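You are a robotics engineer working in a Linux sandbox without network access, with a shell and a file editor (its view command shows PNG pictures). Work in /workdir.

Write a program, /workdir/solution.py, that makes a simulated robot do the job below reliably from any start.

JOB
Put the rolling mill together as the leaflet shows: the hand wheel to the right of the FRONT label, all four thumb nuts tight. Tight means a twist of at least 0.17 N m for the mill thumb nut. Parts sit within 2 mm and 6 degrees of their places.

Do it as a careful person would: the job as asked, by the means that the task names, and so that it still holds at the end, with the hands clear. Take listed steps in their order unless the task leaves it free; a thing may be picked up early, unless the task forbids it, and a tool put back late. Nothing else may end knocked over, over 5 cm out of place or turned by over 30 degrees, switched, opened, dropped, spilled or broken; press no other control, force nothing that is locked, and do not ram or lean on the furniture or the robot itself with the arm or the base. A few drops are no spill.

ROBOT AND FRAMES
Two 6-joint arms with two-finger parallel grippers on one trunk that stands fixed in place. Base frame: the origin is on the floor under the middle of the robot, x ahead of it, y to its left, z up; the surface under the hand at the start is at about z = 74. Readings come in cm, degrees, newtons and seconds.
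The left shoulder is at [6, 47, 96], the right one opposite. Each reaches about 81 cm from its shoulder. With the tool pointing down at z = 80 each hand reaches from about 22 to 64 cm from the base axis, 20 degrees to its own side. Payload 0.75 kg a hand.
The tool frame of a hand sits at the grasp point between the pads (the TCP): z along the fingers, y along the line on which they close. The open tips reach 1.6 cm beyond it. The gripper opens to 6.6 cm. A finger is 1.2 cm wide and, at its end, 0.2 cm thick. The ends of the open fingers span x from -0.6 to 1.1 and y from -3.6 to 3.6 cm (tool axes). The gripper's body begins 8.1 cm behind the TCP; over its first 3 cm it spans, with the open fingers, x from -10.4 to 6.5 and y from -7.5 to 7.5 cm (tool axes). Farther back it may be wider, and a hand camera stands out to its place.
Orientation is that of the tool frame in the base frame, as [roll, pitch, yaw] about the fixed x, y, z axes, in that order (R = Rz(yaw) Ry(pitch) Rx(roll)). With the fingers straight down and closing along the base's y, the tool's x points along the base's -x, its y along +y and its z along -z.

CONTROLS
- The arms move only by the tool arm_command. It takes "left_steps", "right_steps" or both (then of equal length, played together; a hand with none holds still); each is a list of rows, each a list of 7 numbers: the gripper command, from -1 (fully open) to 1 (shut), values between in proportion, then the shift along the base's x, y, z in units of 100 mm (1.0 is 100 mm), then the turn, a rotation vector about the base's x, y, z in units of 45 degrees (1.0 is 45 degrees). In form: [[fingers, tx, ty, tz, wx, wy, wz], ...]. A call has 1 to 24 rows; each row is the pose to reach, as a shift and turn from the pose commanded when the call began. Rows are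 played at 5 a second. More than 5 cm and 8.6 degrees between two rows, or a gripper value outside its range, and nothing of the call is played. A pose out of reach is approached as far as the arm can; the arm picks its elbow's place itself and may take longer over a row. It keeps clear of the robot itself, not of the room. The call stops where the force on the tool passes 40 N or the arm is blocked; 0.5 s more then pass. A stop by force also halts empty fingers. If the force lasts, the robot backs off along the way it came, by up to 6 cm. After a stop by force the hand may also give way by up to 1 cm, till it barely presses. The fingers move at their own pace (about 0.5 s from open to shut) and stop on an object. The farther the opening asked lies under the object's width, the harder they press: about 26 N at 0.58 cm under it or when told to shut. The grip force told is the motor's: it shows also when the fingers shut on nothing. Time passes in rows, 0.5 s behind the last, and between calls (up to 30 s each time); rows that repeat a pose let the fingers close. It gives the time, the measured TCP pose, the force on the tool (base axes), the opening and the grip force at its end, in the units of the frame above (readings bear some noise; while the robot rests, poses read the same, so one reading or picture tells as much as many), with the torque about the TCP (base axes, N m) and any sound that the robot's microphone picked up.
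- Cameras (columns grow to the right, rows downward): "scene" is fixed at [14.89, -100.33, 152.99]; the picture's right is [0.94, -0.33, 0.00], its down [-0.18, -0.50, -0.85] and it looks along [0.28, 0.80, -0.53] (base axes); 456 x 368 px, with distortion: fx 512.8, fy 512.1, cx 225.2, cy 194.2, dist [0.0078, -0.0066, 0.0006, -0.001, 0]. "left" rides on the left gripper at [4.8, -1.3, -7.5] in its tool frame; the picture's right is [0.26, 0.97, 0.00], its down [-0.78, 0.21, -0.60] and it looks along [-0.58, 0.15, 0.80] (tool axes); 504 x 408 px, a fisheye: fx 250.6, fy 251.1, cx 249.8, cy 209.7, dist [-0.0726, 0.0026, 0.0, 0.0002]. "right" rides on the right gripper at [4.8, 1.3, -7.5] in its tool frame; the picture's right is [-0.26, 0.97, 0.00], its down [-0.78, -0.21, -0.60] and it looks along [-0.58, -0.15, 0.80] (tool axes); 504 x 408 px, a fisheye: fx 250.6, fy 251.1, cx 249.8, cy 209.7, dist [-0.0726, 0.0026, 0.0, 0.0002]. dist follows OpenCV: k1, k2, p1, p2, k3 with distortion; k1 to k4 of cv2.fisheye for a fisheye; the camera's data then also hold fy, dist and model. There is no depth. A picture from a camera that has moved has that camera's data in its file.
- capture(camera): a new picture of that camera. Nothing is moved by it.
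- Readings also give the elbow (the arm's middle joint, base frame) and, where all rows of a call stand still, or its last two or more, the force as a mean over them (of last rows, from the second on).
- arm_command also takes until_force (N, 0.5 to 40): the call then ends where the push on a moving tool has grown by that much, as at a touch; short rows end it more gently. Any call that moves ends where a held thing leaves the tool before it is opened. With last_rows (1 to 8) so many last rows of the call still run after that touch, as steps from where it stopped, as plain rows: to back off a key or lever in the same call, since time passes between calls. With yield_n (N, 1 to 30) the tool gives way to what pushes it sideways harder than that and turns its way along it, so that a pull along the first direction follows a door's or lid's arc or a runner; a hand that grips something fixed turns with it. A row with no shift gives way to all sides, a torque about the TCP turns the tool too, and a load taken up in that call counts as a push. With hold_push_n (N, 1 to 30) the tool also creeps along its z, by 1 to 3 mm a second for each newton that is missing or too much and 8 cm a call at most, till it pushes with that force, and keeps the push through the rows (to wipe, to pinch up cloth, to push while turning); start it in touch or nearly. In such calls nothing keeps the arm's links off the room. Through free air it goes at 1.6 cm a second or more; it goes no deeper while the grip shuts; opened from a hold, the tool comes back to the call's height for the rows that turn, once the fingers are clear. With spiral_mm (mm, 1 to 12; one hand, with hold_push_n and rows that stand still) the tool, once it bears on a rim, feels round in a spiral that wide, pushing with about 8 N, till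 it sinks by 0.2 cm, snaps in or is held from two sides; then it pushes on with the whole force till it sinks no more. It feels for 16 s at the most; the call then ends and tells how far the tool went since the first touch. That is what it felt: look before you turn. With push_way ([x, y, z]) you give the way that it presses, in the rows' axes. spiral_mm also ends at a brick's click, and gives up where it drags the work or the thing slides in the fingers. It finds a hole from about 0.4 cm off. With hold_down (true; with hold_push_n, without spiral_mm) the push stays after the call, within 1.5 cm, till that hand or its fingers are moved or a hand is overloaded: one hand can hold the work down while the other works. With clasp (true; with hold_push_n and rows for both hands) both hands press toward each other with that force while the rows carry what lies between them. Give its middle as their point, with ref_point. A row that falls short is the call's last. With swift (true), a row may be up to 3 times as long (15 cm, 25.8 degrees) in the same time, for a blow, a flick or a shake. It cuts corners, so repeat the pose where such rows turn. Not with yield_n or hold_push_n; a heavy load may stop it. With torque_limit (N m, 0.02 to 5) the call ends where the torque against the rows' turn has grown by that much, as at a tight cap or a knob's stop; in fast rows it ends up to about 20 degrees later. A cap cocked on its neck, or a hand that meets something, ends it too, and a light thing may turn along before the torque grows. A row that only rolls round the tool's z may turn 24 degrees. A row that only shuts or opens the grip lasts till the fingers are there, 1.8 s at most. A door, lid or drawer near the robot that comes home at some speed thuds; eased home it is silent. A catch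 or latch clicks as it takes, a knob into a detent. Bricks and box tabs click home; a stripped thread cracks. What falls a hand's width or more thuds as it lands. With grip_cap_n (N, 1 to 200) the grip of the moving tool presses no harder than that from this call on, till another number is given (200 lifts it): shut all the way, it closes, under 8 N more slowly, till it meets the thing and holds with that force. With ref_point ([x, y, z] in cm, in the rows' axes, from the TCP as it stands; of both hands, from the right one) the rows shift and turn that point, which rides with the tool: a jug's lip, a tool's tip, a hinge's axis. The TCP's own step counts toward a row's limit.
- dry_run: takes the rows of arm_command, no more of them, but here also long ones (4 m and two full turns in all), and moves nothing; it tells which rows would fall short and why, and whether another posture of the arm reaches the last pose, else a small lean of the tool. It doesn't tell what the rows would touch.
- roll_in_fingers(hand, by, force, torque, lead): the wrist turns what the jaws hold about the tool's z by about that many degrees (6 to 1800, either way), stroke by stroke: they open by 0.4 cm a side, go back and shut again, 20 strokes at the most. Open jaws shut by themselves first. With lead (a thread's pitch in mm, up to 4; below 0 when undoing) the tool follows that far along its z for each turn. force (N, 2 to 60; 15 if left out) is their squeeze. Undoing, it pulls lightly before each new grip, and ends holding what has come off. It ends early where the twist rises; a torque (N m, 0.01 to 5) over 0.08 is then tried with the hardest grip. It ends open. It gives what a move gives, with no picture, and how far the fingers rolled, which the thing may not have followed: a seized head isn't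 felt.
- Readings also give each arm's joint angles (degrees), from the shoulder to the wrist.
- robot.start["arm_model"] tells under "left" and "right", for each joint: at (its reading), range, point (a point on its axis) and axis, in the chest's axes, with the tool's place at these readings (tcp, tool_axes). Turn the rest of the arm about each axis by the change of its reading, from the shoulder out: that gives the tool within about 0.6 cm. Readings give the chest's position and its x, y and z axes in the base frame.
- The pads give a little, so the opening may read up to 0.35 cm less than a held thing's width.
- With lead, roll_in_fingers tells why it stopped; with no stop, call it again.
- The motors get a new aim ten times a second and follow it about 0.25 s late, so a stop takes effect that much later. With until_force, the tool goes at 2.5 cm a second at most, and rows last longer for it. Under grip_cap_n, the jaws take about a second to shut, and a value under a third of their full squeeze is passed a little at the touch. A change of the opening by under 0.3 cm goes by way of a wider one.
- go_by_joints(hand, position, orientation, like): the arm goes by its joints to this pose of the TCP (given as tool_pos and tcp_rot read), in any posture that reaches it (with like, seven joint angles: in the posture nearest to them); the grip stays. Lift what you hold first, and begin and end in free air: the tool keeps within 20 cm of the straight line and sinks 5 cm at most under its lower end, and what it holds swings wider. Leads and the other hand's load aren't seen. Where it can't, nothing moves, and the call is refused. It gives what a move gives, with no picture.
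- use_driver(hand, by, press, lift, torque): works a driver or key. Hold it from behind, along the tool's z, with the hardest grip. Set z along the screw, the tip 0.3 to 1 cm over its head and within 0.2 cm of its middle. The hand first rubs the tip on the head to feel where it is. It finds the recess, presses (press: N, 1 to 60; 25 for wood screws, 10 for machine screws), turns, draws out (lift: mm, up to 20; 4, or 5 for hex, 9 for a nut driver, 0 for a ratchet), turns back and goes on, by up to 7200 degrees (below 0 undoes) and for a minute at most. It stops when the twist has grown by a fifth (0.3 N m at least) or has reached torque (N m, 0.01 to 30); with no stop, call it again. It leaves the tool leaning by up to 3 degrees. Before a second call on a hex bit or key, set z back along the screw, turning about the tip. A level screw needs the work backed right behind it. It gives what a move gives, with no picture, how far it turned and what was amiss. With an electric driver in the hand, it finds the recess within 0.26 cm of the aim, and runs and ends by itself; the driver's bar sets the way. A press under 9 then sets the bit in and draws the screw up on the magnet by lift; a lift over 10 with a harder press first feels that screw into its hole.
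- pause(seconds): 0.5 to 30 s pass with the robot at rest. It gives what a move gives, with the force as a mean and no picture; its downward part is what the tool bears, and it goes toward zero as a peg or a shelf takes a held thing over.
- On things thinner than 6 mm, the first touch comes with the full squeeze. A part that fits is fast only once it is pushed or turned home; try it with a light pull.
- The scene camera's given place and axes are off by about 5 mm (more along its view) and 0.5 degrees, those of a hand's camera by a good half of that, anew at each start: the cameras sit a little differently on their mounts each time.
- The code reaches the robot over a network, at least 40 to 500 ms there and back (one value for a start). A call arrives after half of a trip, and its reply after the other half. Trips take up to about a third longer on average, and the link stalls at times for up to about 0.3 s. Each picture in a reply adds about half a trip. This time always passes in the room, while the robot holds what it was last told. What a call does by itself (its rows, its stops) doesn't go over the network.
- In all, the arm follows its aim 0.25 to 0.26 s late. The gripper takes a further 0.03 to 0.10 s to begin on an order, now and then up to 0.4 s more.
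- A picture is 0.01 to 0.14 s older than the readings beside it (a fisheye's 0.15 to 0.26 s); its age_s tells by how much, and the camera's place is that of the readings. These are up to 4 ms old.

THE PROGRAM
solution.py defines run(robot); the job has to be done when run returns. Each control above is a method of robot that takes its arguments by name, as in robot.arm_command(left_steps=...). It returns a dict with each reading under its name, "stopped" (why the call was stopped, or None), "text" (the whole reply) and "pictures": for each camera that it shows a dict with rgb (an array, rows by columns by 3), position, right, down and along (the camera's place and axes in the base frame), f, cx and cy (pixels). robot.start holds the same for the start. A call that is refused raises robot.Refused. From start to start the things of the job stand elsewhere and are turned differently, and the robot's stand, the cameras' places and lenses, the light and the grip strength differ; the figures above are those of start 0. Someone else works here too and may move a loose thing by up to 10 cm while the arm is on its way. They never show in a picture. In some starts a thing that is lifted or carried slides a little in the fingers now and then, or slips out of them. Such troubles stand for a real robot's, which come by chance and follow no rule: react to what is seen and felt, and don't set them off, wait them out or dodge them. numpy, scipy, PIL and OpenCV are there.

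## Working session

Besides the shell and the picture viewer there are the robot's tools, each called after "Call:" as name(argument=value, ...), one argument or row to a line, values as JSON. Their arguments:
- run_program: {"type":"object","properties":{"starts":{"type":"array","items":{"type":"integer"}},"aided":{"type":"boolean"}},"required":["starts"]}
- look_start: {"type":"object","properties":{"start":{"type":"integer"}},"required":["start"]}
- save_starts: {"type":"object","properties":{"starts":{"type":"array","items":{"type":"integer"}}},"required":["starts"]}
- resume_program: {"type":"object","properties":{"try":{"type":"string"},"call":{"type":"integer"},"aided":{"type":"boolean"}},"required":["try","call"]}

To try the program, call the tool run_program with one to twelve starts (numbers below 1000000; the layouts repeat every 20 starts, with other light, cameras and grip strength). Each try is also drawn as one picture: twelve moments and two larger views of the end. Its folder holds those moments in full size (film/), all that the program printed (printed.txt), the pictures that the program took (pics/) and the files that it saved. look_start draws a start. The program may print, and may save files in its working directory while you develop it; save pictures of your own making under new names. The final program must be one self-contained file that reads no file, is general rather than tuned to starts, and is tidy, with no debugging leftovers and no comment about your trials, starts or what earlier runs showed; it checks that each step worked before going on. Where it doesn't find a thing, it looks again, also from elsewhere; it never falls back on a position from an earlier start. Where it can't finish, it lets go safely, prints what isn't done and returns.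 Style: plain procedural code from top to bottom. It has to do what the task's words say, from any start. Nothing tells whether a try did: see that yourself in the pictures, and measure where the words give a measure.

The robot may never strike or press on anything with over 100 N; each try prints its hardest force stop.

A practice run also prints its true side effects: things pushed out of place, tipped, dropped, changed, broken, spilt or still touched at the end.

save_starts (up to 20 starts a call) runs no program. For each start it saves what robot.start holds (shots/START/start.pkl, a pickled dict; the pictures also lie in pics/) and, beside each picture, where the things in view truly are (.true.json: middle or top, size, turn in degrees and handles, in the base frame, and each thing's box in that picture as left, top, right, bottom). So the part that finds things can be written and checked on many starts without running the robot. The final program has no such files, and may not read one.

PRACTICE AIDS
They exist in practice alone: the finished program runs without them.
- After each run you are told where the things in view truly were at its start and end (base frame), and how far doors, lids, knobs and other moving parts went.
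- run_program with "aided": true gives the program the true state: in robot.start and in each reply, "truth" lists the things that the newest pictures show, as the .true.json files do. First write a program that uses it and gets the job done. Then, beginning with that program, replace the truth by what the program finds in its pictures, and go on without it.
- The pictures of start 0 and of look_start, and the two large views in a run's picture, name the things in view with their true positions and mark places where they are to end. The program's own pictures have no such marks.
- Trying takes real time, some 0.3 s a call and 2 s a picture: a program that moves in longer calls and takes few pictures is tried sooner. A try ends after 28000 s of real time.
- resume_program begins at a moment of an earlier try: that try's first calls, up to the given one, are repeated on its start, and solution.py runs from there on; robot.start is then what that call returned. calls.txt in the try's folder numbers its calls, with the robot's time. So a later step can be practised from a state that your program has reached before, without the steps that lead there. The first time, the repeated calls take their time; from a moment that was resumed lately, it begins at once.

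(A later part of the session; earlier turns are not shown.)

View /workdir/runs/002_start1/pics/000_scene.png

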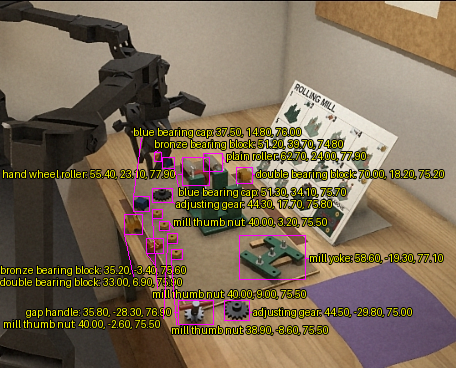

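```bash
cd /workdir; mkdir -p v; python3 -c "
import cv2,numpy,scipy,PIL;print(cv2.__version__,numpy.__version__,scipy.__version__,PIL.__version__)
import pkgutil;print([m.name for m in pkgutil.iter_modules() if 'site-packages' in str(m.module_finder)])
for s in (0,1):
  for c in ('scene','left','right'):
    im=cv2.imread(f'shots/{s}/pics/000_{c}.png'); cv2.imwrite(f'v/s{s}_{c}.png',cv2.resize(im,None,fx=3,fy=3,interpolation=cv2.INTER_CUBIC))
import json
for s in range(20):
    seen={}
    for c in ('scene','left','right'):
        for t in json.load(open(f'shots/{s}/pics/000_{c}.true.json'))['things']:
            seen[(t['name'],tuple(t['centre']))]=t
    print('start',s,len(seen))
    for k in sorted(seen): t=seen[k]; print('   ',t['name'],t['centre'],t['size'],t['yaw'],t['tilt'],t['foot_top_z'],{a:b for a,b in t.items() if a not in ('name','centre','size','yaw','tilt','foot_top_z','box')} or '')
"
```

```text
4.12.0 2.3.5 1.16.1 12.3.0
['OpenGL', 'PIL', 'absl', 'etils', 'fsspec', 'glfw', 'importlib_resources', 'mujoco', 'numpy', 'scipy', 'typing_extensions', 'zipp']
start 0 16
    adjusting gear [42.8, -15.4, 75.8] [5.3, 5.3, 2.0] -89.0 0 [74.8, 76.8] 
    adjusting gear [51.8, -28.1, 75.6] [5.3, 5.3, 2.0] 18.0 13 [73.8, 77.3] 
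    blue bearing cap [47.0, 15.2, 76.0] [2.5, 3.4, 2.4] 28.0 0 [74.8, 77.2] 
    blue bearing cap [72.5, 27.3, 75.2] [2.5, 3.4, 2.4] -128.0 0 [74.0, 76.4] 
    bronze bearing block [35.1, 28.9, 75.6] [2.5, 3.4, 1.6] -172.0 0 [74.8, 76.4] 
    bronze bearing block [51.6, 35.0, 74.8] [2.5, 3.4, 1.6] 74.0 0 [74.0, 75.6] 
    double bearing block [40.4, 28.2, 76.3] [2.5, 3.4, 3.1] 121.0 0 [74.8, 77.9] 
    double bearing block [59.8, 36.6, 75.5] [2.5, 3.4, 3.1] -94.0 0 [74.0, 77.1] 
    gap handle [32.9, -4.1, 76.4] [6.8, 4.1, 4.8] 97.0 0 [74.0, 78.8] 
    hand wheel roller [55.4, 23.1, 77.9] [13.4, 5.6, 5.6] -90.0 11 [74.6, 81.2] 
    mill thumb nut [40.0, -8.4, 75.5] [2.4, 2.3, 1.4] -90.0 0 [74.8, 76.2] 
    mill thumb nut [40.0, 3.2, 75.5] [2.4, 2.3, 1.4] -90.0 0 [74.8, 76.2] 
    mill thumb nut [40.1, -1.7, 75.5] [2.4, 2.3, 1.4] -130.0 0 [74.8, 76.2] 
    mill thumb nut [40.1, 20.6, 75.5] [2.4, 2.3, 1.4] 104.0 0 [74.8, 76.2] 
    mill yoke [65.5, -18.4, 76.5] [10.8, 10.8, 2.7] 170.0 11 [74.0, 79.0] 
    plain roller [62.7, 24.0, 77.9] [11.6, 3.0, 3.0] -90.0 11 [76.1, 79.6] 
start 1 16
    adjusting gear [44.3, 17.7, 75.8] [5.3, 5.3, 2.0] -63.0 0 [74.8, 76.8] 
    adjusting gear [44.5, -29.8, 75.0] [5.3, 5.3, 2.0] 111.0 0 [74.0, 76.0] 
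    blue bearing cap [37.5, 14.8, 76.0] [2.5, 3.4, 2.4] -145.0 0 [74.8, 77.2] 
    blue bearing cap [51.3, 34.1, 75.7] [2.5, 3.4, 2.4] 17.0 19 [74.0, 77.4] 
    bronze bearing block [35.2, -3.4, 75.6] [2.5, 3.4, 1.6] 102.0 0 [74.8, 76.4] 
    bronze bearing block [51.2, 39.7, 74.8] [2.5, 3.4, 1.6] 23.0 0 [74.0, 75.6] 
    double bearing block [33.0, 6.9, 75.9] [2.5, 3.4, 3.1] 85.0 14 [74.0, 77.8] 
    double bearing block [70.0, 18.2, 75.2] [2.5, 3.4, 3.1] -169.0 90 [74.0, 76.5] 
    gap handle [35.8, -28.3, 76.9] [6.8, 4.1, 4.8] -7.0 18 [73.9, 79.9] 
    hand wheel roller [55.4, 23.1, 77.9] [13.4, 5.6, 5.6] -90.0 11 [74.6, 81.2] 
    mill thumb nut [38.9, -8.6, 75.5] [2.4, 2.3, 1.4] 172.0 0 [74.8, 76.2] 
    mill thumb nut [40.0, -2.6, 75.5] [2.4, 2.3, 1.4] -90.0 0 [74.8, 76.2] 
    mill thumb nut [40.0, 3.2, 75.5] [2.4, 2.3, 1.4] -90.0 0 [74.8, 76.2] 
    mill thumb nut [40.0, 9.0, 75.5] [2.4, 2.3, 1.4] -90.0 0 [74.8, 76.2] 
    mill yoke [58.6, -19.3, 77.1] [10.8, 10.8, 2.7] -160.0 0 [75.8, 78.5] 
    plain roller [62.7, 24.0, 77.9] [11.6, 3.0, 3.0] -90.0 11 [76.1, 79.6] 
start 2 16
    adjusting gear [38.3, -16.8, 75.5] [5.3, 5.3, 2.0] 85.0 11 [74.0, 77.0] 
    adjusting gear [45.1, -26.9, 75.0] [5.3, 5.3, 2.0] -20.0 0 [74.0, 76.0] 
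    blue bearing cap [49.5, -0.9, 76.0] [2.5, 3.4, 2.4] -74.0 0 [74.8, 77.2] 
    blue bearing cap [62.1, 42.7, 75.2] [2.5, 3.4, 2.4] -52.0 0 [74.0, 76.4] 
    bronze bearing block [46.0, 42.3, 74.8] [2.5, 3.4, 1.6] 164.0 0 [74.0, 75.6] 
    bronze bearing block [72.9, 22.9, 75.3] [2.5, 3.4, 1.6] -169.0 22 [74.0, 76.6] 
    double bearing block [37.7, -0.3, 75.5] [2.5, 3.4, 3.1] -104.0 0 [74.0, 77.1] 
    double bearing block [37.9, 28.6, 75.5] [2.5, 3.4, 3.1] 3.0 0 [74.0, 77.1] 
    gap handle [53.8, -15.6, 77.2] [6.8, 4.1, 4.8] -93.0 0 [74.8, 79.6] 
    hand wheel roller [60.4, 28.1, 77.9] [13.4, 5.6, 5.6] -90.0 11 [74.6, 81.2] 
    mill thumb nut [43.7, -5.8, 75.5] [2.4, 2.3, 1.4] 110.0 0 [74.8, 76.2] 
    mill thumb nut [44.6, 15.3, 75.5] [2.4, 2.3, 1.4] -113.0 0 [74.8, 76.2] 
    mill thumb nut [45.0, 2.4, 75.5] [2.4, 2.3, 1.4] -90.0 0 [74.8, 76.2] 
    mill thumb nut [45.0, 8.2, 75.5] [2.4, 2.3, 1.4] -90.0 0 [74.8, 76.2] 
    mill yoke [65.8, -21.4, 76.5] [10.8, 10.8, 2.7] -34.0 9 [74.1, 79.0] 
    plain roller [67.7, 29.0, 77.9] [11.6, 3.0, 3.0] -90.0 11 [76.1, 79.6] 
start 3 16
    adjusting gear [33.7, -13.9, 75.5] [5.3, 5.3, 2.0] -3.0 12 [74.0, 77.1] 
    adjusting gear [50.2, -32.5, 75.0] [5.3, 5.3, 2.0] -44.0 0 [74.0, 76.0] 
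    blue bearing cap [35.4, -1.7, 76.0] [2.5, 3.4, 2.4] -163.0 0 [74.8, 77.2] 
    blue bearing cap [68.5, 20.4, 75.6] [2.5, 3.4, 2.4] -28.0 26 [74.0, 77.3] 
    bronze bearing block [42.9, 37.7, 74.8] [2.5, 3.4, 1.6] 54.0 0 [74.0, 75.6] 
    bronze bearing block [44.9, 18.8, 75.6] [2.5, 3.4, 1.6] 0.0 0 [74.8, 76.4] 
    double bearing block [34.6, 24.4, 76.0] [2.5, 3.4, 3.1] 75.0 19 [74.0, 78.0] 
    double bearing block [50.5, 41.6, 75.5] [2.5, 3.4, 3.1] -24.0 0 [74.0, 77.1] 
    gap handle [46.8, -22.3, 77.2] [6.8, 4.1, 4.8] 95.0 0 [74.8, 79.6] 
    hand wheel roller [55.4, 23.1, 77.9] [13.4, 5.6, 5.6] -90.0 11 [74.6, 81.2] 
    mill thumb nut [38.1, 14.1, 75.5] [2.4, 2.3, 1.4] -27.0 0 [74.8, 76.2] 
    mill thumb nut [39.4, 5.1, 75.5] [2.4, 2.3, 1.4] -38.0 0 [74.8, 76.2] 
    mill thumb nut [40.0, -8.4, 75.5] [2.4, 2.3, 1.4] -90.0 0 [74.8, 76.2] 
    mill thumb nut [40.0, -2.6, 75.5] [2.4, 2.3, 1.4] -90.0 0 [74.8, 76.2] 
    mill yoke [62.9, -13.3, 77.1] [10.8, 10.8, 2.7] 6.0 12 [74.5, 79.7] 
    plain roller [62.7, 24.0, 77.9] [11.6, 3.0, 3.0] -90.0 11 [76.1, 79.6] 
start 4 16
    adjusting gear [27.6, -3.8, 75.4] [5.3, 5.3, 2.0] 66.0 9 [73.9, 77.0] 
    adjusting gear [29.5, 10.9, 75.7] [5.3, 5.3, 2.0] -85.0 16 [73.9, 77.5] 
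    blue bearing cap [30.2, 39.6, 75.6] [2.5, 3.4, 2.4] -61.0 22 [74.0, 77.1] 
    blue bearing cap [54.5, -3.4, 76.0] [2.5, 3.4, 2.4] -120.0 0 [74.8, 77.2] 
    bronze bearing block [30.1, 32.3, 75.6] [2.5, 3.4, 1.6] 133.0 0 [74.8, 76.4] 
    bronze bearing block [63.0, 33.2, 75.2] [2.5, 3.4, 1.6] 178.0 24 [74.0, 76.5] 
    double bearing block [26.9, 25.7, 75.5] [2.5, 3.4, 3.1] 3.0 0 [74.0, 77.1] 
    double bearing block [56.1, 39.7, 75.9] [2.5, 3.4, 3.1] -73.0 23 [74.0, 77.8] 
    gap handle [34.1, -17.4, 77.2] [6.8, 4.1, 4.8] 53.0 0 [74.8, 79.6] 
    hand wheel roller [50.4, 28.1, 77.9] [13.4, 5.6, 5.6] -90.0 11 [74.6, 81.2] 
    mill thumb nut [34.9, 16.8, 75.5] [2.4, 2.3, 1.4] -148.0 0 [74.8, 76.2] 
    mill thumb nut [35.0, -3.4, 75.5] [2.4, 2.3, 1.4] -90.0 0 [74.8, 76.2] 
    mill thumb nut [35.0, 2.4, 75.5] [2.4, 2.3, 1.4] -90.0 0 [74.8, 76.2] 
    mill thumb nut [35.0, 8.2, 75.5] [2.4, 2.3, 1.4] -90.0 0 [74.8, 76.2] 
    mill yoke [47.8, -22.4, 76.3] [10.8, 10.8, 2.7] -79.0 7 [74.0, 78.6] 
    plain roller [57.7, 29.0, 77.9] [11.6, 3.0, 3.0] -90.0 11 [76.1, 79.6] 
start 5 16
    adjusting gear [34.0, -25.4, 75.0] [5.3, 5.3, 2.0] -118.0 0 [74.0, 76.0] 
    adjusting gear [61.6, -6.6, 75.8] [5.3, 5.3, 2.0] 92.0 0 [74.8, 76.8] 
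    blue bearing cap [28.1, 7.8, 75.6] [2.5, 3.4, 2.4] 157.0 20 [74.0, 77.1] 
    blue bearing cap [61.5, 9.9, 76.0] [2.5, 3.4, 2.4] -26.0 0 [74.8, 77.2] 
    bronze bearing block [30.9, 31.4, 75.6] [2.5, 3.4, 1.6] 143.0 0 [74.8, 76.4] 
    bronze bearing block [43.8, 22.2, 75.6] [2.5, 3.4, 1.6] -76.0 0 [74.8, 76.4] 
    double bearing block [28.3, 17.1, 76.0] [2.5, 3.4, 3.1] -56.0 13 [74.0, 78.0] 
    double bearing block [63.5, 32.0, 75.9] [2.5, 3.4, 3.1] 166.0 24 [74.0, 77.8] 
    gap handle [31.3, -15.9, 77.2] [6.8, 4.1, 4.8] -156.0 0 [74.8, 79.6] 
    hand wheel roller [50.4, 28.1, 77.9] [13.4, 5.6, 5.6] -90.0 11 [74.6, 81.2] 
    mill thumb nut [35.0, -3.4, 75.5] [2.4, 2.3, 1.4] -90.0 0 [74.8, 76.2] 
    mill thumb nut [35.0, 2.4, 75.5] [2.4, 2.3, 1.4] -90.0 0 [74.8, 76.2] 
    mill thumb nut [35.0, 8.2, 75.5] [2.4, 2.3, 1.4] -90.0 0 [74.8, 76.2] 
    mill thumb nut [35.5, 23.8, 75.5] [2.4, 2.3, 1.4] 73.0 0 [74.8, 76.2] 
    mill yoke [55.6, -21.8, 76.4] [10.8, 10.8, 2.7] 122.0 9 [74.0, 78.9] 
    plain roller [57.7, 29.0, 77.9] [11.6, 3.0, 3.0] -90.0 11 [76.1, 79.6] 
start 6 16
    adjusting gear [32.7, -17.2, 75.4] [5.3, 5.3, 2.0] -43.0 10 [73.8, 77.0] 
    adjusting gear [34.6, -3.9, 75.7] [5.3, 5.3, 2.0] 89.0 17 [74.0, 77.5] 
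    blue bearing cap [45.9, 17.5, 76.0] [2.5, 3.4, 2.4] 174.0 0 [74.8, 77.2] 
    blue bearing cap [70.6, 25.3, 75.2] [2.5, 3.4, 2.4] -137.0 0 [74.0, 76.4] 
    bronze bearing block [41.2, 23.3, 75.6] [2.5, 3.4, 1.6] 58.0 0 [74.8, 76.4] 
    bronze bearing block [46.2, 32.4, 75.6] [2.5, 3.4, 1.6] 125.0 0 [74.8, 76.4] 
    double bearing block [33.8, 22.1, 76.0] [2.5, 3.4, 3.1] -111.0 19 [74.0, 78.0] 
    double bearing block [59.9, 34.8, 75.9] [2.5, 3.4, 3.1] 63.0 23 [74.0, 77.8] 
    gap handle [50.3, -22.4, 77.2] [6.8, 4.1, 4.8] -45.0 0 [74.8, 79.6] 
    hand wheel roller [55.4, 23.1, 77.9] [13.4, 5.6, 5.6] -90.0 11 [74.6, 81.2] 
    mill thumb nut [40.0, -2.6, 75.5] [2.4, 2.3, 1.4] -90.0 0 [74.8, 76.2] 
    mill thumb nut [40.0, 3.2, 75.5] [2.4, 2.3, 1.4] -90.0 0 [74.8, 76.2] 
    mill thumb nut [40.0, 9.0, 75.5] [2.4, 2.3, 1.4] -90.0 0 [74.8, 76.2] 
    mill thumb nut [40.5, -11.0, 75.5] [2.4, 2.3, 1.4] -33.0 0 [74.8, 76.2] 
    mill yoke [62.3, -21.1, 77.1] [10.8, 10.8, 2.7] -165.0 0 [75.8, 78.5] 
    plain roller [62.7, 24.0, 77.9] [11.6, 3.0, 3.0] -90.0 11 [76.1, 79.6] 
start 7 16
    adjusting gear [50.9, -11.7, 75.8] [5.3, 5.3, 2.0] 20.0 0 [74.8, 76.8] 
    adjusting gear [51.0, -24.2, 75.8] [5.3, 5.3, 2.0] -1.0 0 [74.8, 76.8] 
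    blue bearing cap [47.7, 40.7, 75.2] [2.5, 3.4, 2.4] 47.0 0 [74.0, 76.4] 
    blue bearing cap [63.9, 38.7, 75.2] [2.5, 3.4, 2.4] -154.0 0 [74.0, 76.4] 
    bronze bearing block [39.7, 25.0, 75.6] [2.5, 3.4, 1.6] 145.0 0 [74.8, 76.4] 
    bronze bearing block [63.4, 8.3, 75.6] [2.5, 3.4, 1.6] -17.0 0 [74.8, 76.4] 
    double bearing block [35.2, -10.2, 76.3] [2.5, 3.4, 3.1] 170.0 0 [74.8, 77.9] 
    double bearing block [44.4, 14.0, 76.3] [2.5, 3.4, 3.1] -70.0 0 [74.8, 77.9] 
    gap handle [36.8, -24.4, 77.2] [6.8, 4.1, 4.8] 170.0 0 [74.8, 79.6] 
    hand wheel roller [55.4, 23.1, 77.9] [13.4, 5.6, 5.6] -90.0 11 [74.6, 81.2] 
    mill thumb nut [40.0, -2.6, 75.5] [2.4, 2.3, 1.4] -90.0 0 [74.8, 76.2] 
    mill thumb nut [40.0, 3.2, 75.5] [2.4, 2.3, 1.4] -90.0 0 [74.8, 76.2] 
    mill thumb nut [41.3, -11.3, 75.5] [2.4, 2.3, 1.4] 157.0 0 [74.8, 76.2] 
    mill thumb nut [42.0, 8.4, 75.5] [2.4, 2.3, 1.4] -167.0 0 [74.8, 76.2] 
    mill yoke [64.5, -24.0, 76.6] [10.8, 10.8, 2.7] 88.0 9 [74.4, 78.9] 
    plain roller [62.7, 24.0, 77.9] [11.6, 3.0, 3.0] -90.0 11 [76.1, 79.6] 
start 8 16
    adjusting gear [43.2, -25.3, 75.8] [5.3, 5.3, 2.0] -113.0 0 [74.8, 76.8] 
    adjusting gear [54.5, -31.3, 75.0] [5.3, 5.3, 2.0] 156.0 0 [74.0, 76.0] 
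    blue bearing cap [38.5, -13.6, 76.0] [2.5, 3.4, 2.4] -111.0 0 [74.8, 77.2] 
    blue bearing cap [47.1, 40.3, 75.2] [2.5, 3.4, 2.4] 1.0 0 [74.0, 76.4] 
    bronze bearing block [35.6, 17.9, 75.6] [2.5, 3.4, 1.6] 146.0 0 [74.8, 76.4] 
    bronze bearing block [44.5, 29.4, 75.6] [2.5, 3.4, 1.6] 85.0 0 [74.8, 76.4] 
    double bearing block [39.7, 42.5, 75.5] [2.5, 3.4, 3.1] -163.0 0 [74.0, 77.1] 
    double bearing block [57.0, 34.7, 75.9] [2.5, 3.4, 3.1] -180.0 15 [74.0, 77.9] 
    gap handle [32.8, 0.9, 76.4] [6.8, 4.1, 4.8] 118.0 0 [74.0, 78.8] 
    hand wheel roller [55.4, 23.1, 77.9] [13.4, 5.6, 5.6] -90.0 11 [74.6, 81.2] 
    mill thumb nut [40.0, -8.4, 75.5] [2.4, 2.3, 1.4] -90.0 0 [74.8, 76.2] 
    mill thumb nut [40.0, -2.6, 75.5] [2.4, 2.3, 1.4] -90.0 0 [74.8, 76.2] 
    mill thumb nut [40.0, 3.2, 75.5] [2.4, 2.3, 1.4] -90.0 0 [74.8, 76.2] 
    mill thumb nut [40.0, 9.0, 75.5] [2.4, 2.3, 1.4] -90.0 0 [74.8, 76.2] 
    mill yoke [61.1, -13.6, 77.1] [10.8, 10.8, 2.7] 133.0 0 [75.8, 78.5] 
    plain roller [62.7, 24.0, 77.9] [11.6, 3.0, 3.0] -90.0 11 [76.1, 79.6] 
start 9 16
    adjusting gear [48.1, -18.5, 75.8] [5.3, 5.3, 2.0] 10.0 0 [74.8, 76.8] 
    adjusting gear [54.2, -32.0, 75.0] [5.3, 5.3, 2.0] -108.0 0 [74.0, 76.0] 
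    blue bearing cap [37.9, 40.7, 75.2] [2.5, 3.4, 2.4] 134.0 0 [74.0, 76.4] 
    blue bearing cap [57.4, 41.4, 75.2] [2.5, 3.4, 2.4] 176.0 0 [74.0, 76.4] 
    bronze bearing block [55.8, 34.3, 75.2] [2.5, 3.4, 1.6] -74.0 25 [74.0, 76.5] 
    bronze bearing block [64.1, 11.7, 75.6] [2.5, 3.4, 1.6] -34.0 0 [74.8, 76.4] 
    double bearing block [41.2, 10.4, 76.3] [2.5, 3.4, 3.1] 174.0 0 [74.8, 77.9] 
    double bearing block [68.8, 20.4, 75.9] [2.5, 3.4, 3.1] 96.0 15 [74.0, 77.9] 
    gap handle [35.2, -21.6, 77.2] [6.8, 4.1, 4.8] 56.0 0 [74.8, 79.6] 
    hand wheel roller [55.4, 23.1, 77.9] [13.4, 5.6, 5.6] -90.0 11 [74.6, 81.2] 
    mill thumb nut [40.0, -2.6, 75.5] [2.4, 2.3, 1.4] -90.0 0 [74.8, 76.2] 
    mill thumb nut [40.0, 3.2, 75.5] [2.4, 2.3, 1.4] -90.0 0 [74.8, 76.2] 
    mill thumb nut [41.3, 15.5, 75.5] [2.4, 2.3, 1.4] 165.0 0 [74.8, 76.2] 
    mill thumb nut [41.7, -8.6, 75.5] [2.4, 2.3, 1.4] 159.0 0 [74.8, 76.2] 
    mill yoke [59.5, -17.0, 77.1] [10.8, 10.8, 2.7] -90.0 0 [75.8, 78.5] 
    plain roller [62.7, 24.0, 77.9] [11.6, 3.0, 3.0] -90.0 11 [76.1, 79.6] 
start 10 16
    adjusting gear [33.2, -8.8, 75.5] [5.3, 5.3, 2.0] 166.0 11 [73.9, 77.1] 
    adjusting gear [52.8, -28.4, 75.5] [5.3, 5.3, 2.0] 94.0 12 [74.0, 77.1] 
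    blue bearing cap [44.0, -8.5, 76.0] [2.5, 3.4, 2.4] -15.0 0 [74.8, 77.2] 
    blue bearing cap [46.3, 39.9, 75.2] [2.5, 3.4, 2.4] -174.0 0 [74.0, 76.4] 
    bronze bearing block [36.2, 26.7, 75.6] [2.5, 3.4, 1.6] 4.0 0 [74.8, 76.4] 
    bronze bearing block [59.7, 34.3, 75.3] [2.5, 3.4, 1.6] 161.0 15 [74.0, 76.6] 
    double bearing block [31.5, 15.3, 75.2] [2.5, 3.4, 3.1] 171.0 90 [74.0, 76.5] 
    double bearing block [48.9, 33.7, 76.0] [2.5, 3.4, 3.1] 32.0 19 [74.0, 78.0] 
    gap handle [35.8, -21.8, 77.2] [6.8, 4.1, 4.8] -178.0 0 [74.8, 79.6] 
    hand wheel roller [55.4, 23.1, 77.9] [13.4, 5.6, 5.6] -90.0 11 [74.6, 81.2] 
    mill thumb nut [39.7, 12.1, 75.5] [2.4, 2.3, 1.4] -6.0 0 [74.8, 76.2] 
    mill thumb nut [40.0, -8.4, 75.5] [2.4, 2.3, 1.4] -90.0 0 [74.8, 76.2] 
    mill thumb nut [40.0, -2.6, 75.5] [2.4, 2.3, 1.4] -90.0 0 [74.8, 76.2] 
    mill thumb nut [40.4, 4.9, 75.5] [2.4, 2.3, 1.4] -9.0 0 [74.8, 76.2] 
    mill yoke [55.3, -12.9, 77.0] [10.8, 10.8, 2.7] 97.0 9 [74.8, 79.2] 
    plain roller [62.7, 24.0, 77.9] [11.6, 3.0, 3.0] -90.0 11 [76.1, 79.6] 
start 11 16
    adjusting gear [27.6, -15.4, 75.4] [5.3, 5.3, 2.0] -123.0 10 [73.8, 77.0] 
    adjusting gear [61.3, -15.6, 75.8] [5.3, 5.3, 2.0] 88.0 0 [74.8, 76.8] 
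    blue bearing cap [35.3, 27.5, 76.0] [2.5, 3.4, 2.4] -141.0 0 [74.8, 77.2] 
    blue bearing cap [50.5, 34.8, 75.6] [2.5, 3.4, 2.4] 121.0 21 [74.0, 77.1] 
    bronze bearing block [29.1, 19.6, 75.4] [2.5, 3.4, 1.6] 162.0 35 [74.0, 76.8] 
    bronze bearing block [34.6, 17.0, 75.6] [2.5, 3.4, 1.6] -23.0 0 [74.8, 76.4] 
    double bearing block [28.0, 4.2, 75.5] [2.5, 3.4, 3.1] -156.0 0 [74.0, 77.1] 
    gap handle [60.0, -24.4, 77.2] [6.8, 4.1, 4.8] -66.0 0 [74.8, 79.6] 
    hand wheel roller [50.4, 23.1, 77.9] [13.4, 5.6, 5.6] -90.0 11 [74.6, 81.2] 
    mill frame [49.0, 3.0, 81.1] [15.0, 12.5, 12.7] -90.0 0 [74.8, 87.5] 
    mill thumb nut [35.0, 3.2, 75.5] [2.4, 2.3, 1.4] -90.0 0 [74.8, 76.2] 
    mill thumb nut [36.0, -11.8, 75.5] [2.4, 2.3, 1.4] 167.0 0 [74.8, 76.2] 
    mill thumb nut [36.2, -3.4, 75.5] [2.4, 2.3, 1.4] -75.0 0 [74.8, 76.2] 
    mill thumb nut [36.4, 11.5, 75.5] [2.4, 2.3, 1.4] 53.0 0 [74.8, 76.2] 
    mill yoke [48.9, -28.2, 76.3] [10.8, 10.8, 2.7] 105.0 8 [74.0, 78.5] 
    plain roller [57.7, 24.0, 77.9] [11.6, 3.0, 3.0] -90.0 11 [76.1, 79.6] 
start 12 16
    adjusting gear [27.9, 9.3, 75.4] [5.3, 5.3, 2.0] -103.0 10 [73.9, 77.0] 
    adjusting gear [46.9, -10.8, 75.8] [5.3, 5.3, 2.0] -100.0 0 [74.8, 76.8] 
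    blue bearing cap [29.5, -7.8, 75.7] [2.5, 3.4, 2.4] 81.0 19 [74.0, 77.4] 
    blue bearing cap [68.8, 33.0, 75.2] [2.5, 3.4, 2.4] -49.0 0 [74.0, 76.4] 
    bronze bearing block [28.5, 24.8, 75.3] [2.5, 3.4, 1.6] 62.0 14 [74.0, 76.5] 
    bronze bearing block [63.2, 20.6, 75.3] [2.5, 3.4, 1.6] 30.0 16 [74.0, 76.6] 
    double bearing block [37.2, 43.9, 75.5] [2.5, 3.4, 3.1] -123.0 0 [74.0, 77.1] 
    double bearing block [41.9, 30.9, 76.3] [2.5, 3.4, 3.1] 13.0 0 [74.8, 77.9] 
    gap handle [36.3, -9.9, 77.2] [6.8, 4.1, 4.8] 107.0 0 [74.8, 79.6] 
    hand wheel roller [50.4, 28.1, 77.9] [13.4, 5.6, 5.6] -90.0 11 [74.6, 81.2] 
    mill thumb nut [35.0, -3.4, 75.5] [2.4, 2.3, 1.4] -90.0 0 [74.8, 76.2] 
    mill thumb nut [35.0, 2.4, 75.5] [2.4, 2.3, 1.4] -90.0 0 [74.8, 76.2] 
    mill thumb nut [36.7, 20.2, 75.5] [2.4, 2.3, 1.4] -85.0 0 [74.8, 76.2] 
    mill thumb nut [36.8, 9.8, 75.5] [2.4, 2.3, 1.4] -55.0 0 [74.8, 76.2] 
    mill yoke [55.6, -22.3, 76.4] [10.8, 10.8, 2.7] 22.0 10 [74.0, 78.7] 
    plain roller [57.7, 29.0, 77.9] [11.6, 3.0, 3.0] -90.0 11 [76.1, 79.6] 
start 13 16
    adjusting gear [43.0, -28.5, 75.5] [5.3, 5.3, 2.0] 91.0 12 [74.0, 77.0] 
    adjusting gear [51.2, -28.9, 75.5] [5.3, 5.3, 2.0] -125.0 11 [73.8, 77.1] 
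    blue bearing cap [37.2, 14.1, 76.0] [2.5, 3.4, 2.4] -102.0 0 [74.8, 77.2] 
    blue bearing cap [44.6, -5.1, 76.0] [2.5, 3.4, 2.4] -151.0 0 [74.8, 77.2] 
    bronze bearing block [35.7, 32.5, 75.6] [2.5, 3.4, 1.6] 33.0 0 [74.8, 76.4] 
    bronze bearing block [44.7, 36.7, 74.8] [2.5, 3.4, 1.6] -65.0 0 [74.0, 75.6] 
    double bearing block [33.1, 4.0, 75.9] [2.5, 3.4, 3.1] -32.0 22 [74.0, 77.8] 
    double bearing block [55.2, 34.3, 76.0] [2.5, 3.4, 3.1] 47.0 15 [74.0, 78.1] 
    gap handle [33.1, -18.3, 76.8] [6.8, 4.1, 4.8] 179.0 13 [73.7, 79.9] 
    hand wheel roller [55.4, 23.1, 77.9] [13.4, 5.6, 5.6] -90.0 11 [74.6, 81.2] 
    mill thumb nut [40.0, -8.4, 75.5] [2.4, 2.3, 1.4] -90.0 0 [74.8, 76.2] 
    mill thumb nut [40.0, -2.6, 75.5] [2.4, 2.3, 1.4] -90.0 0 [74.8, 76.2] 
    mill thumb nut [40.0, 9.0, 75.5] [2.4, 2.3, 1.4] -90.0 0 [74.8, 76.2] 
    mill thumb nut [42.0, 4.7, 75.5] [2.4, 2.3, 1.4] 30.0 0 [74.8, 76.2] 
    mill yoke [62.0, -13.4, 77.1] [10.8, 10.8, 2.7] -37.0 0 [75.8, 78.5] 
    plain roller [62.7, 24.0, 77.9] [11.6, 3.0, 3.0] -90.0 11 [76.1, 79.6] 
start 14 16
    adjusting gear [34.6, -26.9, 75.7] [5.3, 5.3, 2.0] 13.0 16 [73.9, 77.4] 
    adjusting gear [48.6, -19.2, 75.8] [5.3, 5.3, 2.0] 48.0 0 [74.8, 76.8] 
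    blue bearing cap [34.5, 38.4, 75.2] [2.5, 3.4, 2.4] -94.0 0 [74.0, 76.4] 
    blue bearing cap [37.7, 19.2, 76.0] [2.5, 3.4, 2.4] -108.0 0 [74.8, 77.2] 
    bronze bearing block [35.7, 25.8, 75.6] [2.5, 3.4, 1.6] 106.0 0 [74.8, 76.4] 
    bronze bearing block [67.8, 10.0, 75.3] [2.5, 3.4, 1.6] -8.0 25 [74.0, 76.6] 
    double bearing block [48.0, -10.7, 76.3] [2.5, 3.4, 3.1] -124.0 0 [74.8, 77.9] 
    double bearing block [55.3, 34.8, 75.9] [2.5, 3.4, 3.1] -72.0 21 [74.0, 77.8] 
    gap handle [54.6, -30.2, 76.4] [6.8, 4.1, 4.8] 152.0 0 [74.0, 78.8] 
    hand wheel roller [55.4, 23.1, 77.9] [13.4, 5.6, 5.6] -90.0 11 [74.6, 81.2] 
    mill thumb nut [40.0, -2.6, 75.5] [2.4, 2.3, 1.4] -90.0 0 [74.8, 76.2] 
    mill thumb nut [40.0, 3.2, 75.5] [2.4, 2.3, 1.4] -90.0 0 [74.8, 76.2] 
    mill thumb nut [40.6, -7.3, 75.5] [2.4, 2.3, 1.4] -7.0 0 [74.8, 76.2] 
    mill thumb nut [41.7, 9.1, 75.5] [2.4, 2.3, 1.4] 133.0 0 [74.8, 76.2] 
    mill yoke [59.5, -17.0, 77.1] [10.8, 10.8, 2.7] -90.0 0 [75.8, 78.5] 
    plain roller [62.7, 24.0, 77.9] [11.6, 3.0, 3.0] -90.0 11 [76.1, 79.6] 
start 15 16
    adjusting gear [47.7, -23.1, 75.8] [5.3, 5.3, 2.0] -144.0 0 [74.8, 76.8] 
    adjusting gear [48.7, -9.4, 75.8] [5.3, 5.3, 2.0] -23.0 0 [74.8, 76.8] 
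    blue bearing cap [44.3, 10.2, 76.0] [2.5, 3.4, 2.4] 157.0 0 [74.8, 77.2] 
    blue bearing cap [68.6, 14.4, 75.6] [2.5, 3.4, 2.4] -81.0 17 [74.0, 77.3] 
    bronze bearing block [41.4, 34.5, 75.3] [2.5, 3.4, 1.6] -22.0 14 [74.0, 76.5] 
    bronze bearing block [71.4, 25.2, 74.8] [2.5, 3.4, 1.6] 160.0 0 [74.0, 75.6] 
    double bearing block [32.0, 28.2, 75.5] [2.5, 3.4, 3.1] 27.0 0 [74.0, 77.1] 
    double bearing block [47.5, 17.3, 76.3] [2.5, 3.4, 3.1] 24.0 0 [74.8, 77.9] 
    gap handle [40.0, -19.0, 77.2] [6.8, 4.1, 4.8] -90.0 0 [74.8, 79.6] 
    hand wheel roller [55.4, 23.1, 77.9] [13.4, 5.6, 5.6] -90.0 11 [74.6, 81.2] 
    mill thumb nut [40.0, -8.4, 75.5] [2.4, 2.3, 1.4] -90.0 0 [74.8, 76.2] 
    mill thumb nut [40.0, -2.6, 75.5] [2.4, 2.3, 1.4] -90.0 0 [74.8, 76.2] 
    mill thumb nut [40.0, 3.2, 75.5] [2.4, 2.3, 1.4] -90.0 0 [74.8, 76.2] 
    mill thumb nut [40.0, 9.0, 75.5] [2.4, 2.3, 1.4] -90.0 0 [74.8, 76.2] 
    mill yoke [60.0, -24.3, 76.7] [10.8, 10.8, 2.7] 70.0 11 [74.1, 79.4] 
    plain roller [62.7, 24.0, 77.9] [11.6, 3.0, 3.0] -90.0 11 [76.1, 79.6] 
start 16 16
    adjusting gear [33.9, -11.0, 75.6] [5.3, 5.3, 2.0] -166.0 13 [73.9, 77.3] 
    adjusting gear [45.0, -19.7, 75.8] [5.3, 5.3, 2.0] -50.0 0 [74.8, 76.8] 
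    blue bearing cap [45.7, 19.3, 76.0] [2.5, 3.4, 2.4] 139.0 0 [74.8, 77.2] 
    blue bearing cap [52.0, 34.5, 75.5] [2.5, 3.4, 2.4] 88.0 20 [74.0, 77.1] 
    bronze bearing block [35.1, 6.2, 75.6] [2.5, 3.4, 1.6] 57.0 0 [74.8, 76.4] 
    bronze bearing block [65.1, 14.5, 75.6] [2.5, 3.4, 1.6] -32.0 0 [74.8, 76.4] 
    double bearing block [31.9, 12.9, 75.5] [2.5, 3.4, 3.1] -81.0 0 [74.0, 77.1] 
    double bearing block [34.3, 24.0, 76.0] [2.5, 3.4, 3.1] 49.0 19 [74.0, 78.0] 
    gap handle [53.2, -30.0, 76.4] [6.8, 4.1, 4.8] 129.0 0 [74.0, 78.8] 
    hand wheel roller [55.4, 23.1, 77.9] [13.4, 5.6, 5.6] -90.0 11 [74.6, 81.2] 
    mill thumb nut [40.0, -8.4, 75.5] [2.4, 2.3, 1.4] -90.0 0 [74.8, 76.2] 
    mill thumb nut [40.0, 3.2, 75.5] [2.4, 2.3, 1.4] -90.0 0 [74.8, 76.2] 
    mill thumb nut [41.6, -2.0, 75.5] [2.4, 2.3, 1.4] -38.0 0 [74.8, 76.2] 
    mill thumb nut [41.9, 9.0, 75.5] [2.4, 2.3, 1.4] 154.0 0 [74.8, 76.2] 
    mill yoke [65.5, -17.3, 76.6] [10.8, 10.8, 2.7] -75.0 11 [74.0, 79.2] 
    plain roller [62.7, 24.0, 77.9] [11.6, 3.0, 3.0] -90.0 11 [76.1, 79.6] 
start 17 16
    adjusting gear [27.9, -4.5, 75.4] [5.3, 5.3, 2.0] -43.0 10 [73.8, 77.1] 
    adjusting gear [43.1, -32.3, 75.0] [5.3, 5.3, 2.0] -117.0 0 [74.0, 76.0] 
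    blue bearing cap [52.9, 34.5, 75.6] [2.5, 3.4, 2.4] -66.0 25 [74.0, 77.2] 
    blue bearing cap [61.0, -5.8, 76.0] [2.5, 3.4, 2.4] -42.0 0 [74.8, 77.2] 
    bronze bearing block [27.1, 24.0, 74.8] [2.5, 3.4, 1.6] -78.0 0 [74.0, 75.6] 
    bronze bearing block [56.8, 13.9, 75.6] [2.5, 3.4, 1.6] 7.0 0 [74.8, 76.4] 
    double bearing block [28.9, 12.0, 76.1] [2.5, 3.4, 3.1] 30.0 16 [74.0, 78.1] 
    double bearing block [50.3, -8.4, 76.3] [2.5, 3.4, 3.1] 101.0 0 [74.8, 77.9] 
    gap handle [30.8, -25.5, 77.2] [6.8, 4.1, 4.8] -117.0 0 [74.8, 79.6] 
    hand wheel roller [50.4, 23.1, 77.9] [13.4, 5.6, 5.6] -90.0 11 [74.6, 81.2] 
    mill thumb nut [33.9, 4.8, 75.5] [2.4, 2.3, 1.4] 139.0 0 [74.8, 76.2] 
    mill thumb nut [34.1, -12.5, 75.5] [2.4, 2.3, 1.4] 8.0 0 [74.8, 76.2] 
    mill thumb nut [34.7, 14.4, 75.5] [2.4, 2.3, 1.4] -10.0 0 [74.8, 76.2] 
    mill thumb nut [35.0, -2.6, 75.5] [2.4, 2.3, 1.4] -90.0 0 [74.8, 76.2] 
    mill yoke [54.5, -17.0, 77.1] [10.8, 10.8, 2.7] -90.0 0 [75.8, 78.5] 
    plain roller [57.7, 24.0, 77.9] [11.6, 3.0, 3.0] -90.0 11 [76.1, 79.6] 
start 18 16
    adjusting gear [40.8, -32.1, 75.0] [5.3, 5.3, 2.0] 40.0 0 [74.0, 76.0] 
    adjusting gear [51.4, -26.9, 75.8] [5.3, 5.3, 2.0] -103.0 0 [74.8, 76.8] 
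    blue bearing cap [28.4, 20.9, 75.7] [2.5, 3.4, 2.4] -62.0 14 [74.0, 77.3] 
    blue bearing cap [38.7, 12.1, 76.0] [2.5, 3.4, 2.4] 132.0 0 [74.8, 77.2] 
    bronze bearing block [28.0, -2.4, 74.8] [2.5, 3.4, 1.6] 28.0 0 [74.0, 75.6] 
    bronze bearing block [31.4, 39.9, 74.8] [2.5, 3.4, 1.6] 124.0 0 [74.0, 75.6] 
    double bearing block [37.1, 29.2, 76.3] [2.5, 3.4, 3.1] 134.0 0 [74.8, 77.9] 
    double bearing block [45.5, 36.1, 75.2] [2.5, 3.4, 3.1] 64.0 90 [74.0, 76.5] 
    gap handle [27.9, -20.4, 76.4] [6.8, 4.1, 4.8] 108.0 0 [74.0, 78.8] 
    hand wheel roller [50.4, 23.1, 77.9] [13.4, 5.6, 5.6] -90.0 11 [74.6, 81.2] 
    mill thumb nut [33.8, 13.1, 75.5] [2.4, 2.3, 1.4] -176.0 0 [74.8, 76.2] 
    mill thumb nut [34.2, -4.2, 75.5] [2.4, 2.3, 1.4] -129.0 0 [74.8, 76.2] 
    mill thumb nut [35.0, -8.4, 75.5] [2.4, 2.3, 1.4] -90.0 0 [74.8, 76.2] 
    mill thumb nut [35.0, 3.2, 75.5] [2.4, 2.3, 1.4] -90.0 0 [74.8, 76.2] 
    mill yoke [59.5, -11.6, 76.1] [10.8, 10.8, 2.7] -90.0 0 [74.8, 77.5] 
    plain roller [57.7, 24.0, 77.9] [11.6, 3.0, 3.0] -90.0 11 [76.1, 79.6] 
start 19 16
    adjusting gear [30.7, -13.2, 75.6] [5.3, 5.3, 2.0] 50.0 13 [73.8, 77.3] 
    adjusting gear [41.8, -3.1, 75.8] [5.3, 5.3, 2.0] 76.0 0 [74.8, 76.8] 
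    blue bearing cap [36.7, 39.9, 76.0] [2.5, 3.4, 2.4] -44.0 0 [74.8, 77.2] 
    blue bearing cap [64.7, 36.8, 75.2] [2.5, 3.4, 2.4] -41.0 0 [74.0, 76.4] 
    bronze bearing block [29.4, 52.8, 74.8] [2.5, 3.4, 1.6] 13.0 0 [74.0, 75.6] 
    bronze bearing block [58.4, 25.3, 75.6] [2.5, 3.4, 1.6] 24.0 0 [74.8, 76.4] 
    double bearing block [42.3, 41.9, 76.3] [2.5, 3.4, 3.1] 130.0 0 [74.8, 77.9] 
    double bearing block [65.7, 29.8, 75.5] [2.5, 3.4, 3.1] 163.0 0 [74.0, 77.1] 
    gap handle [41.8, -15.6, 76.4] [6.8, 4.1, 4.8] -175.0 0 [74.0, 78.8] 
    hand wheel roller [50.4, 38.1, 77.9] [13.4, 5.6, 5.6] -90.0 11 [74.6, 81.2] 
    mill thumb nut [34.2, 11.8, 75.5] [2.4, 2.3, 1.4] -70.0 0 [74.8, 76.2] 
    mill thumb nut [35.0, 24.0, 75.5] [2.4, 2.3, 1.4] -90.0 0 [74.8, 76.2] 
    mill thumb nut [36.2, 3.0, 75.5] [2.4, 2.3, 1.4] 131.0 0 [74.8, 76.2] 
    mill thumb nut [36.2, 19.9, 75.5] [2.4, 2.3, 1.4] 67.0 0 [74.8, 76.2] 
    mill yoke [58.0, -5.0, 77.1] [10.8, 10.8, 2.7] 37.0 13 [74.1, 80.0] 
    plain roller [57.7, 39.0, 77.9] [11.6, 3.0, 3.0] -90.0 11 [76.1, 79.6] 
```

View /workdir/v/s0_scene.png

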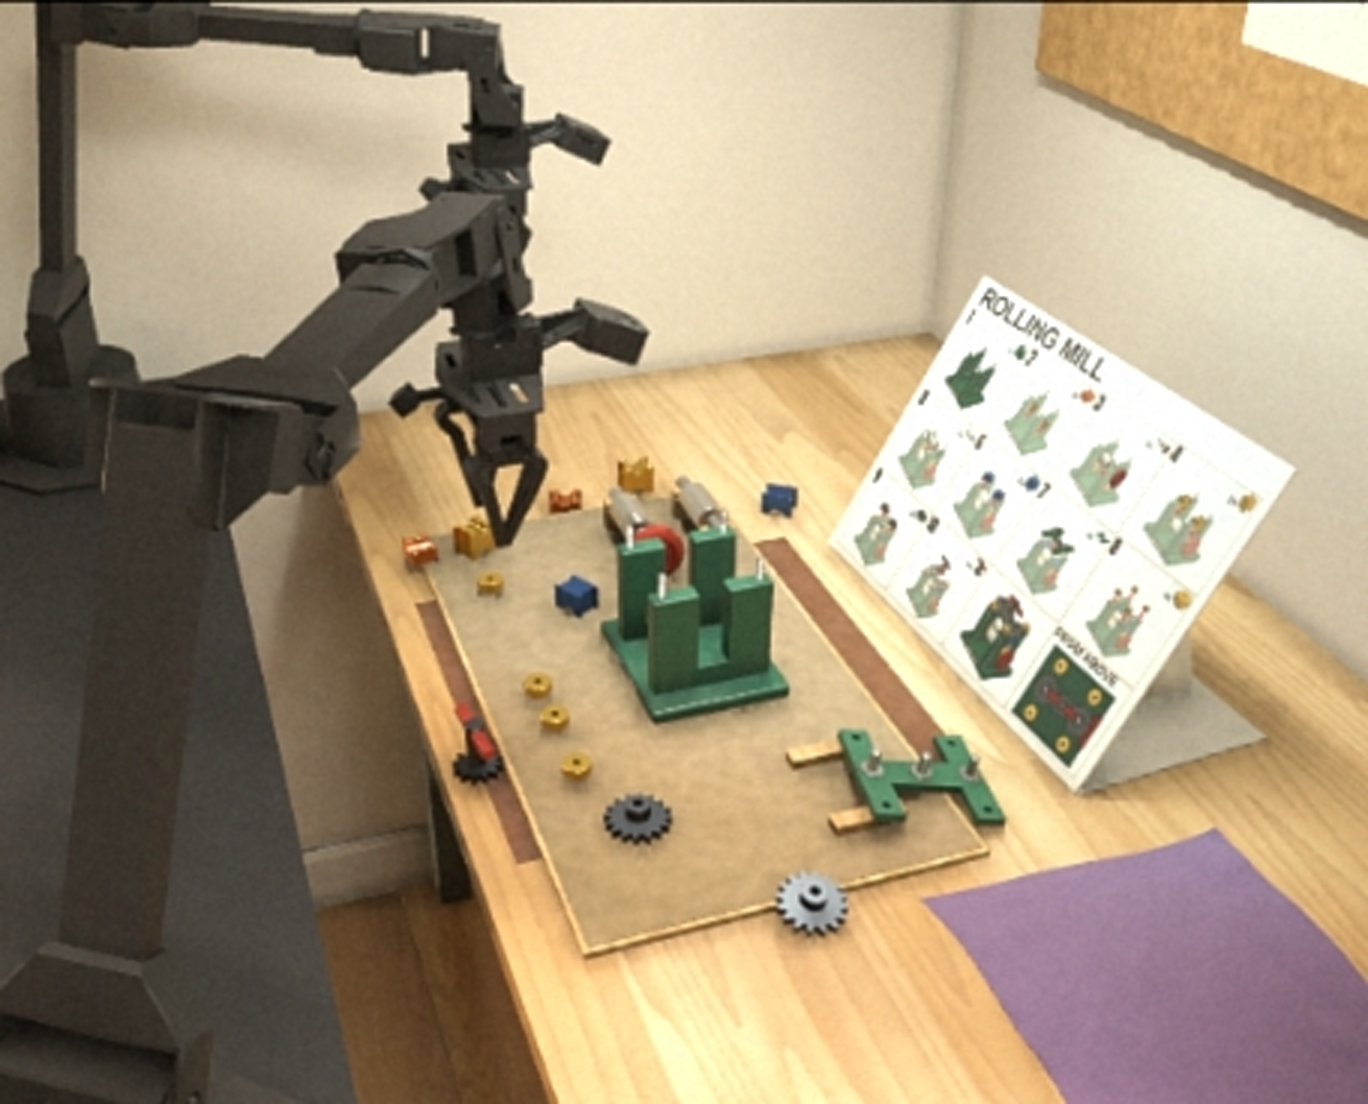

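View /workdir/v/s0_right.png

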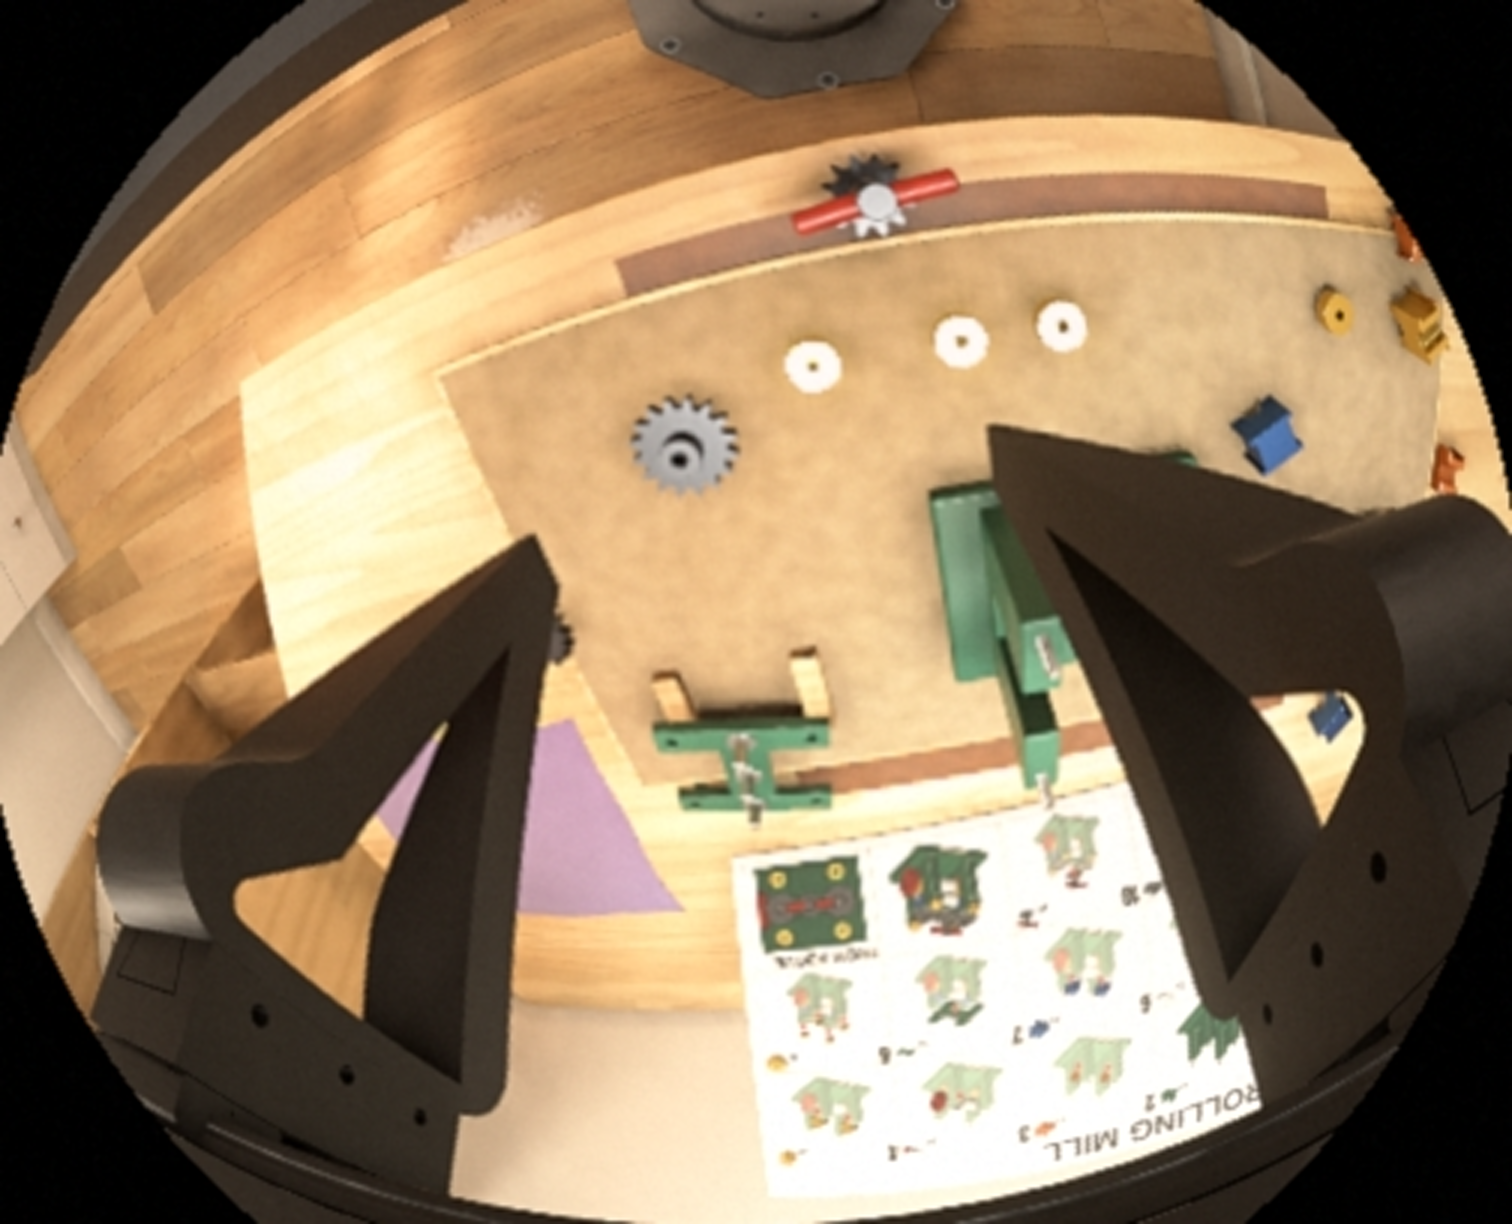

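```bash
cd /workdir; cat > solution.py <<'E'
import numpy as np, time, pickle
from scipy.spatial.transform import Rotation as Rot
def run(robot):
    print([a for a in dir(robot) if not a.startswith('_')])
    r=robot.start
    print(r.get('truth'))
    t=time.time()
    r=robot.arm_command(right_steps=[[-1,0.02*i,0,0,0,0,0] for i in range(1,11)])
    print(time.time()-t, r['text'], list(r.keys()), list(r['pictures'].keys()))
    t=time.time()
    r=robot.capture(camera='right')
    print(time.time()-t, r['text'], list(r.keys()), list(r['pictures'].keys()))
    def go(h,p,o):
        t=time.time()
        try:
            r=robot.go_by_joints(hand=h,position=p,orientation=o)
        except robot.Refused as e:
            print('refused',e); return
        print(time.time()-t, r['text'])
        r=robot.capture(camera=h)
        print([ (x['name'],x['centre']) for x in r.get('truth',[]) if 'frame' in x['name']])
    go('right',[42,3,90],[180,0,180])
    go('right',[50,3,95],[180,0,180])
    go('right',[56,3,95],[180,0,180])
    go('right',[66,-8,95],[180,20,180])
    go('right',[68,-8,88],[180,20,180])
    go('right',[68,-8,96],[180,20,180])
    go('right',[66,2,96],[180,20,180])
    go('right',[45,-20,100],[180,0,180])
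    go('left',[68,8,96],[180,20,180])
    go('left',[70,8,88],[180,20,180])
E
```

```text
(no output)
```

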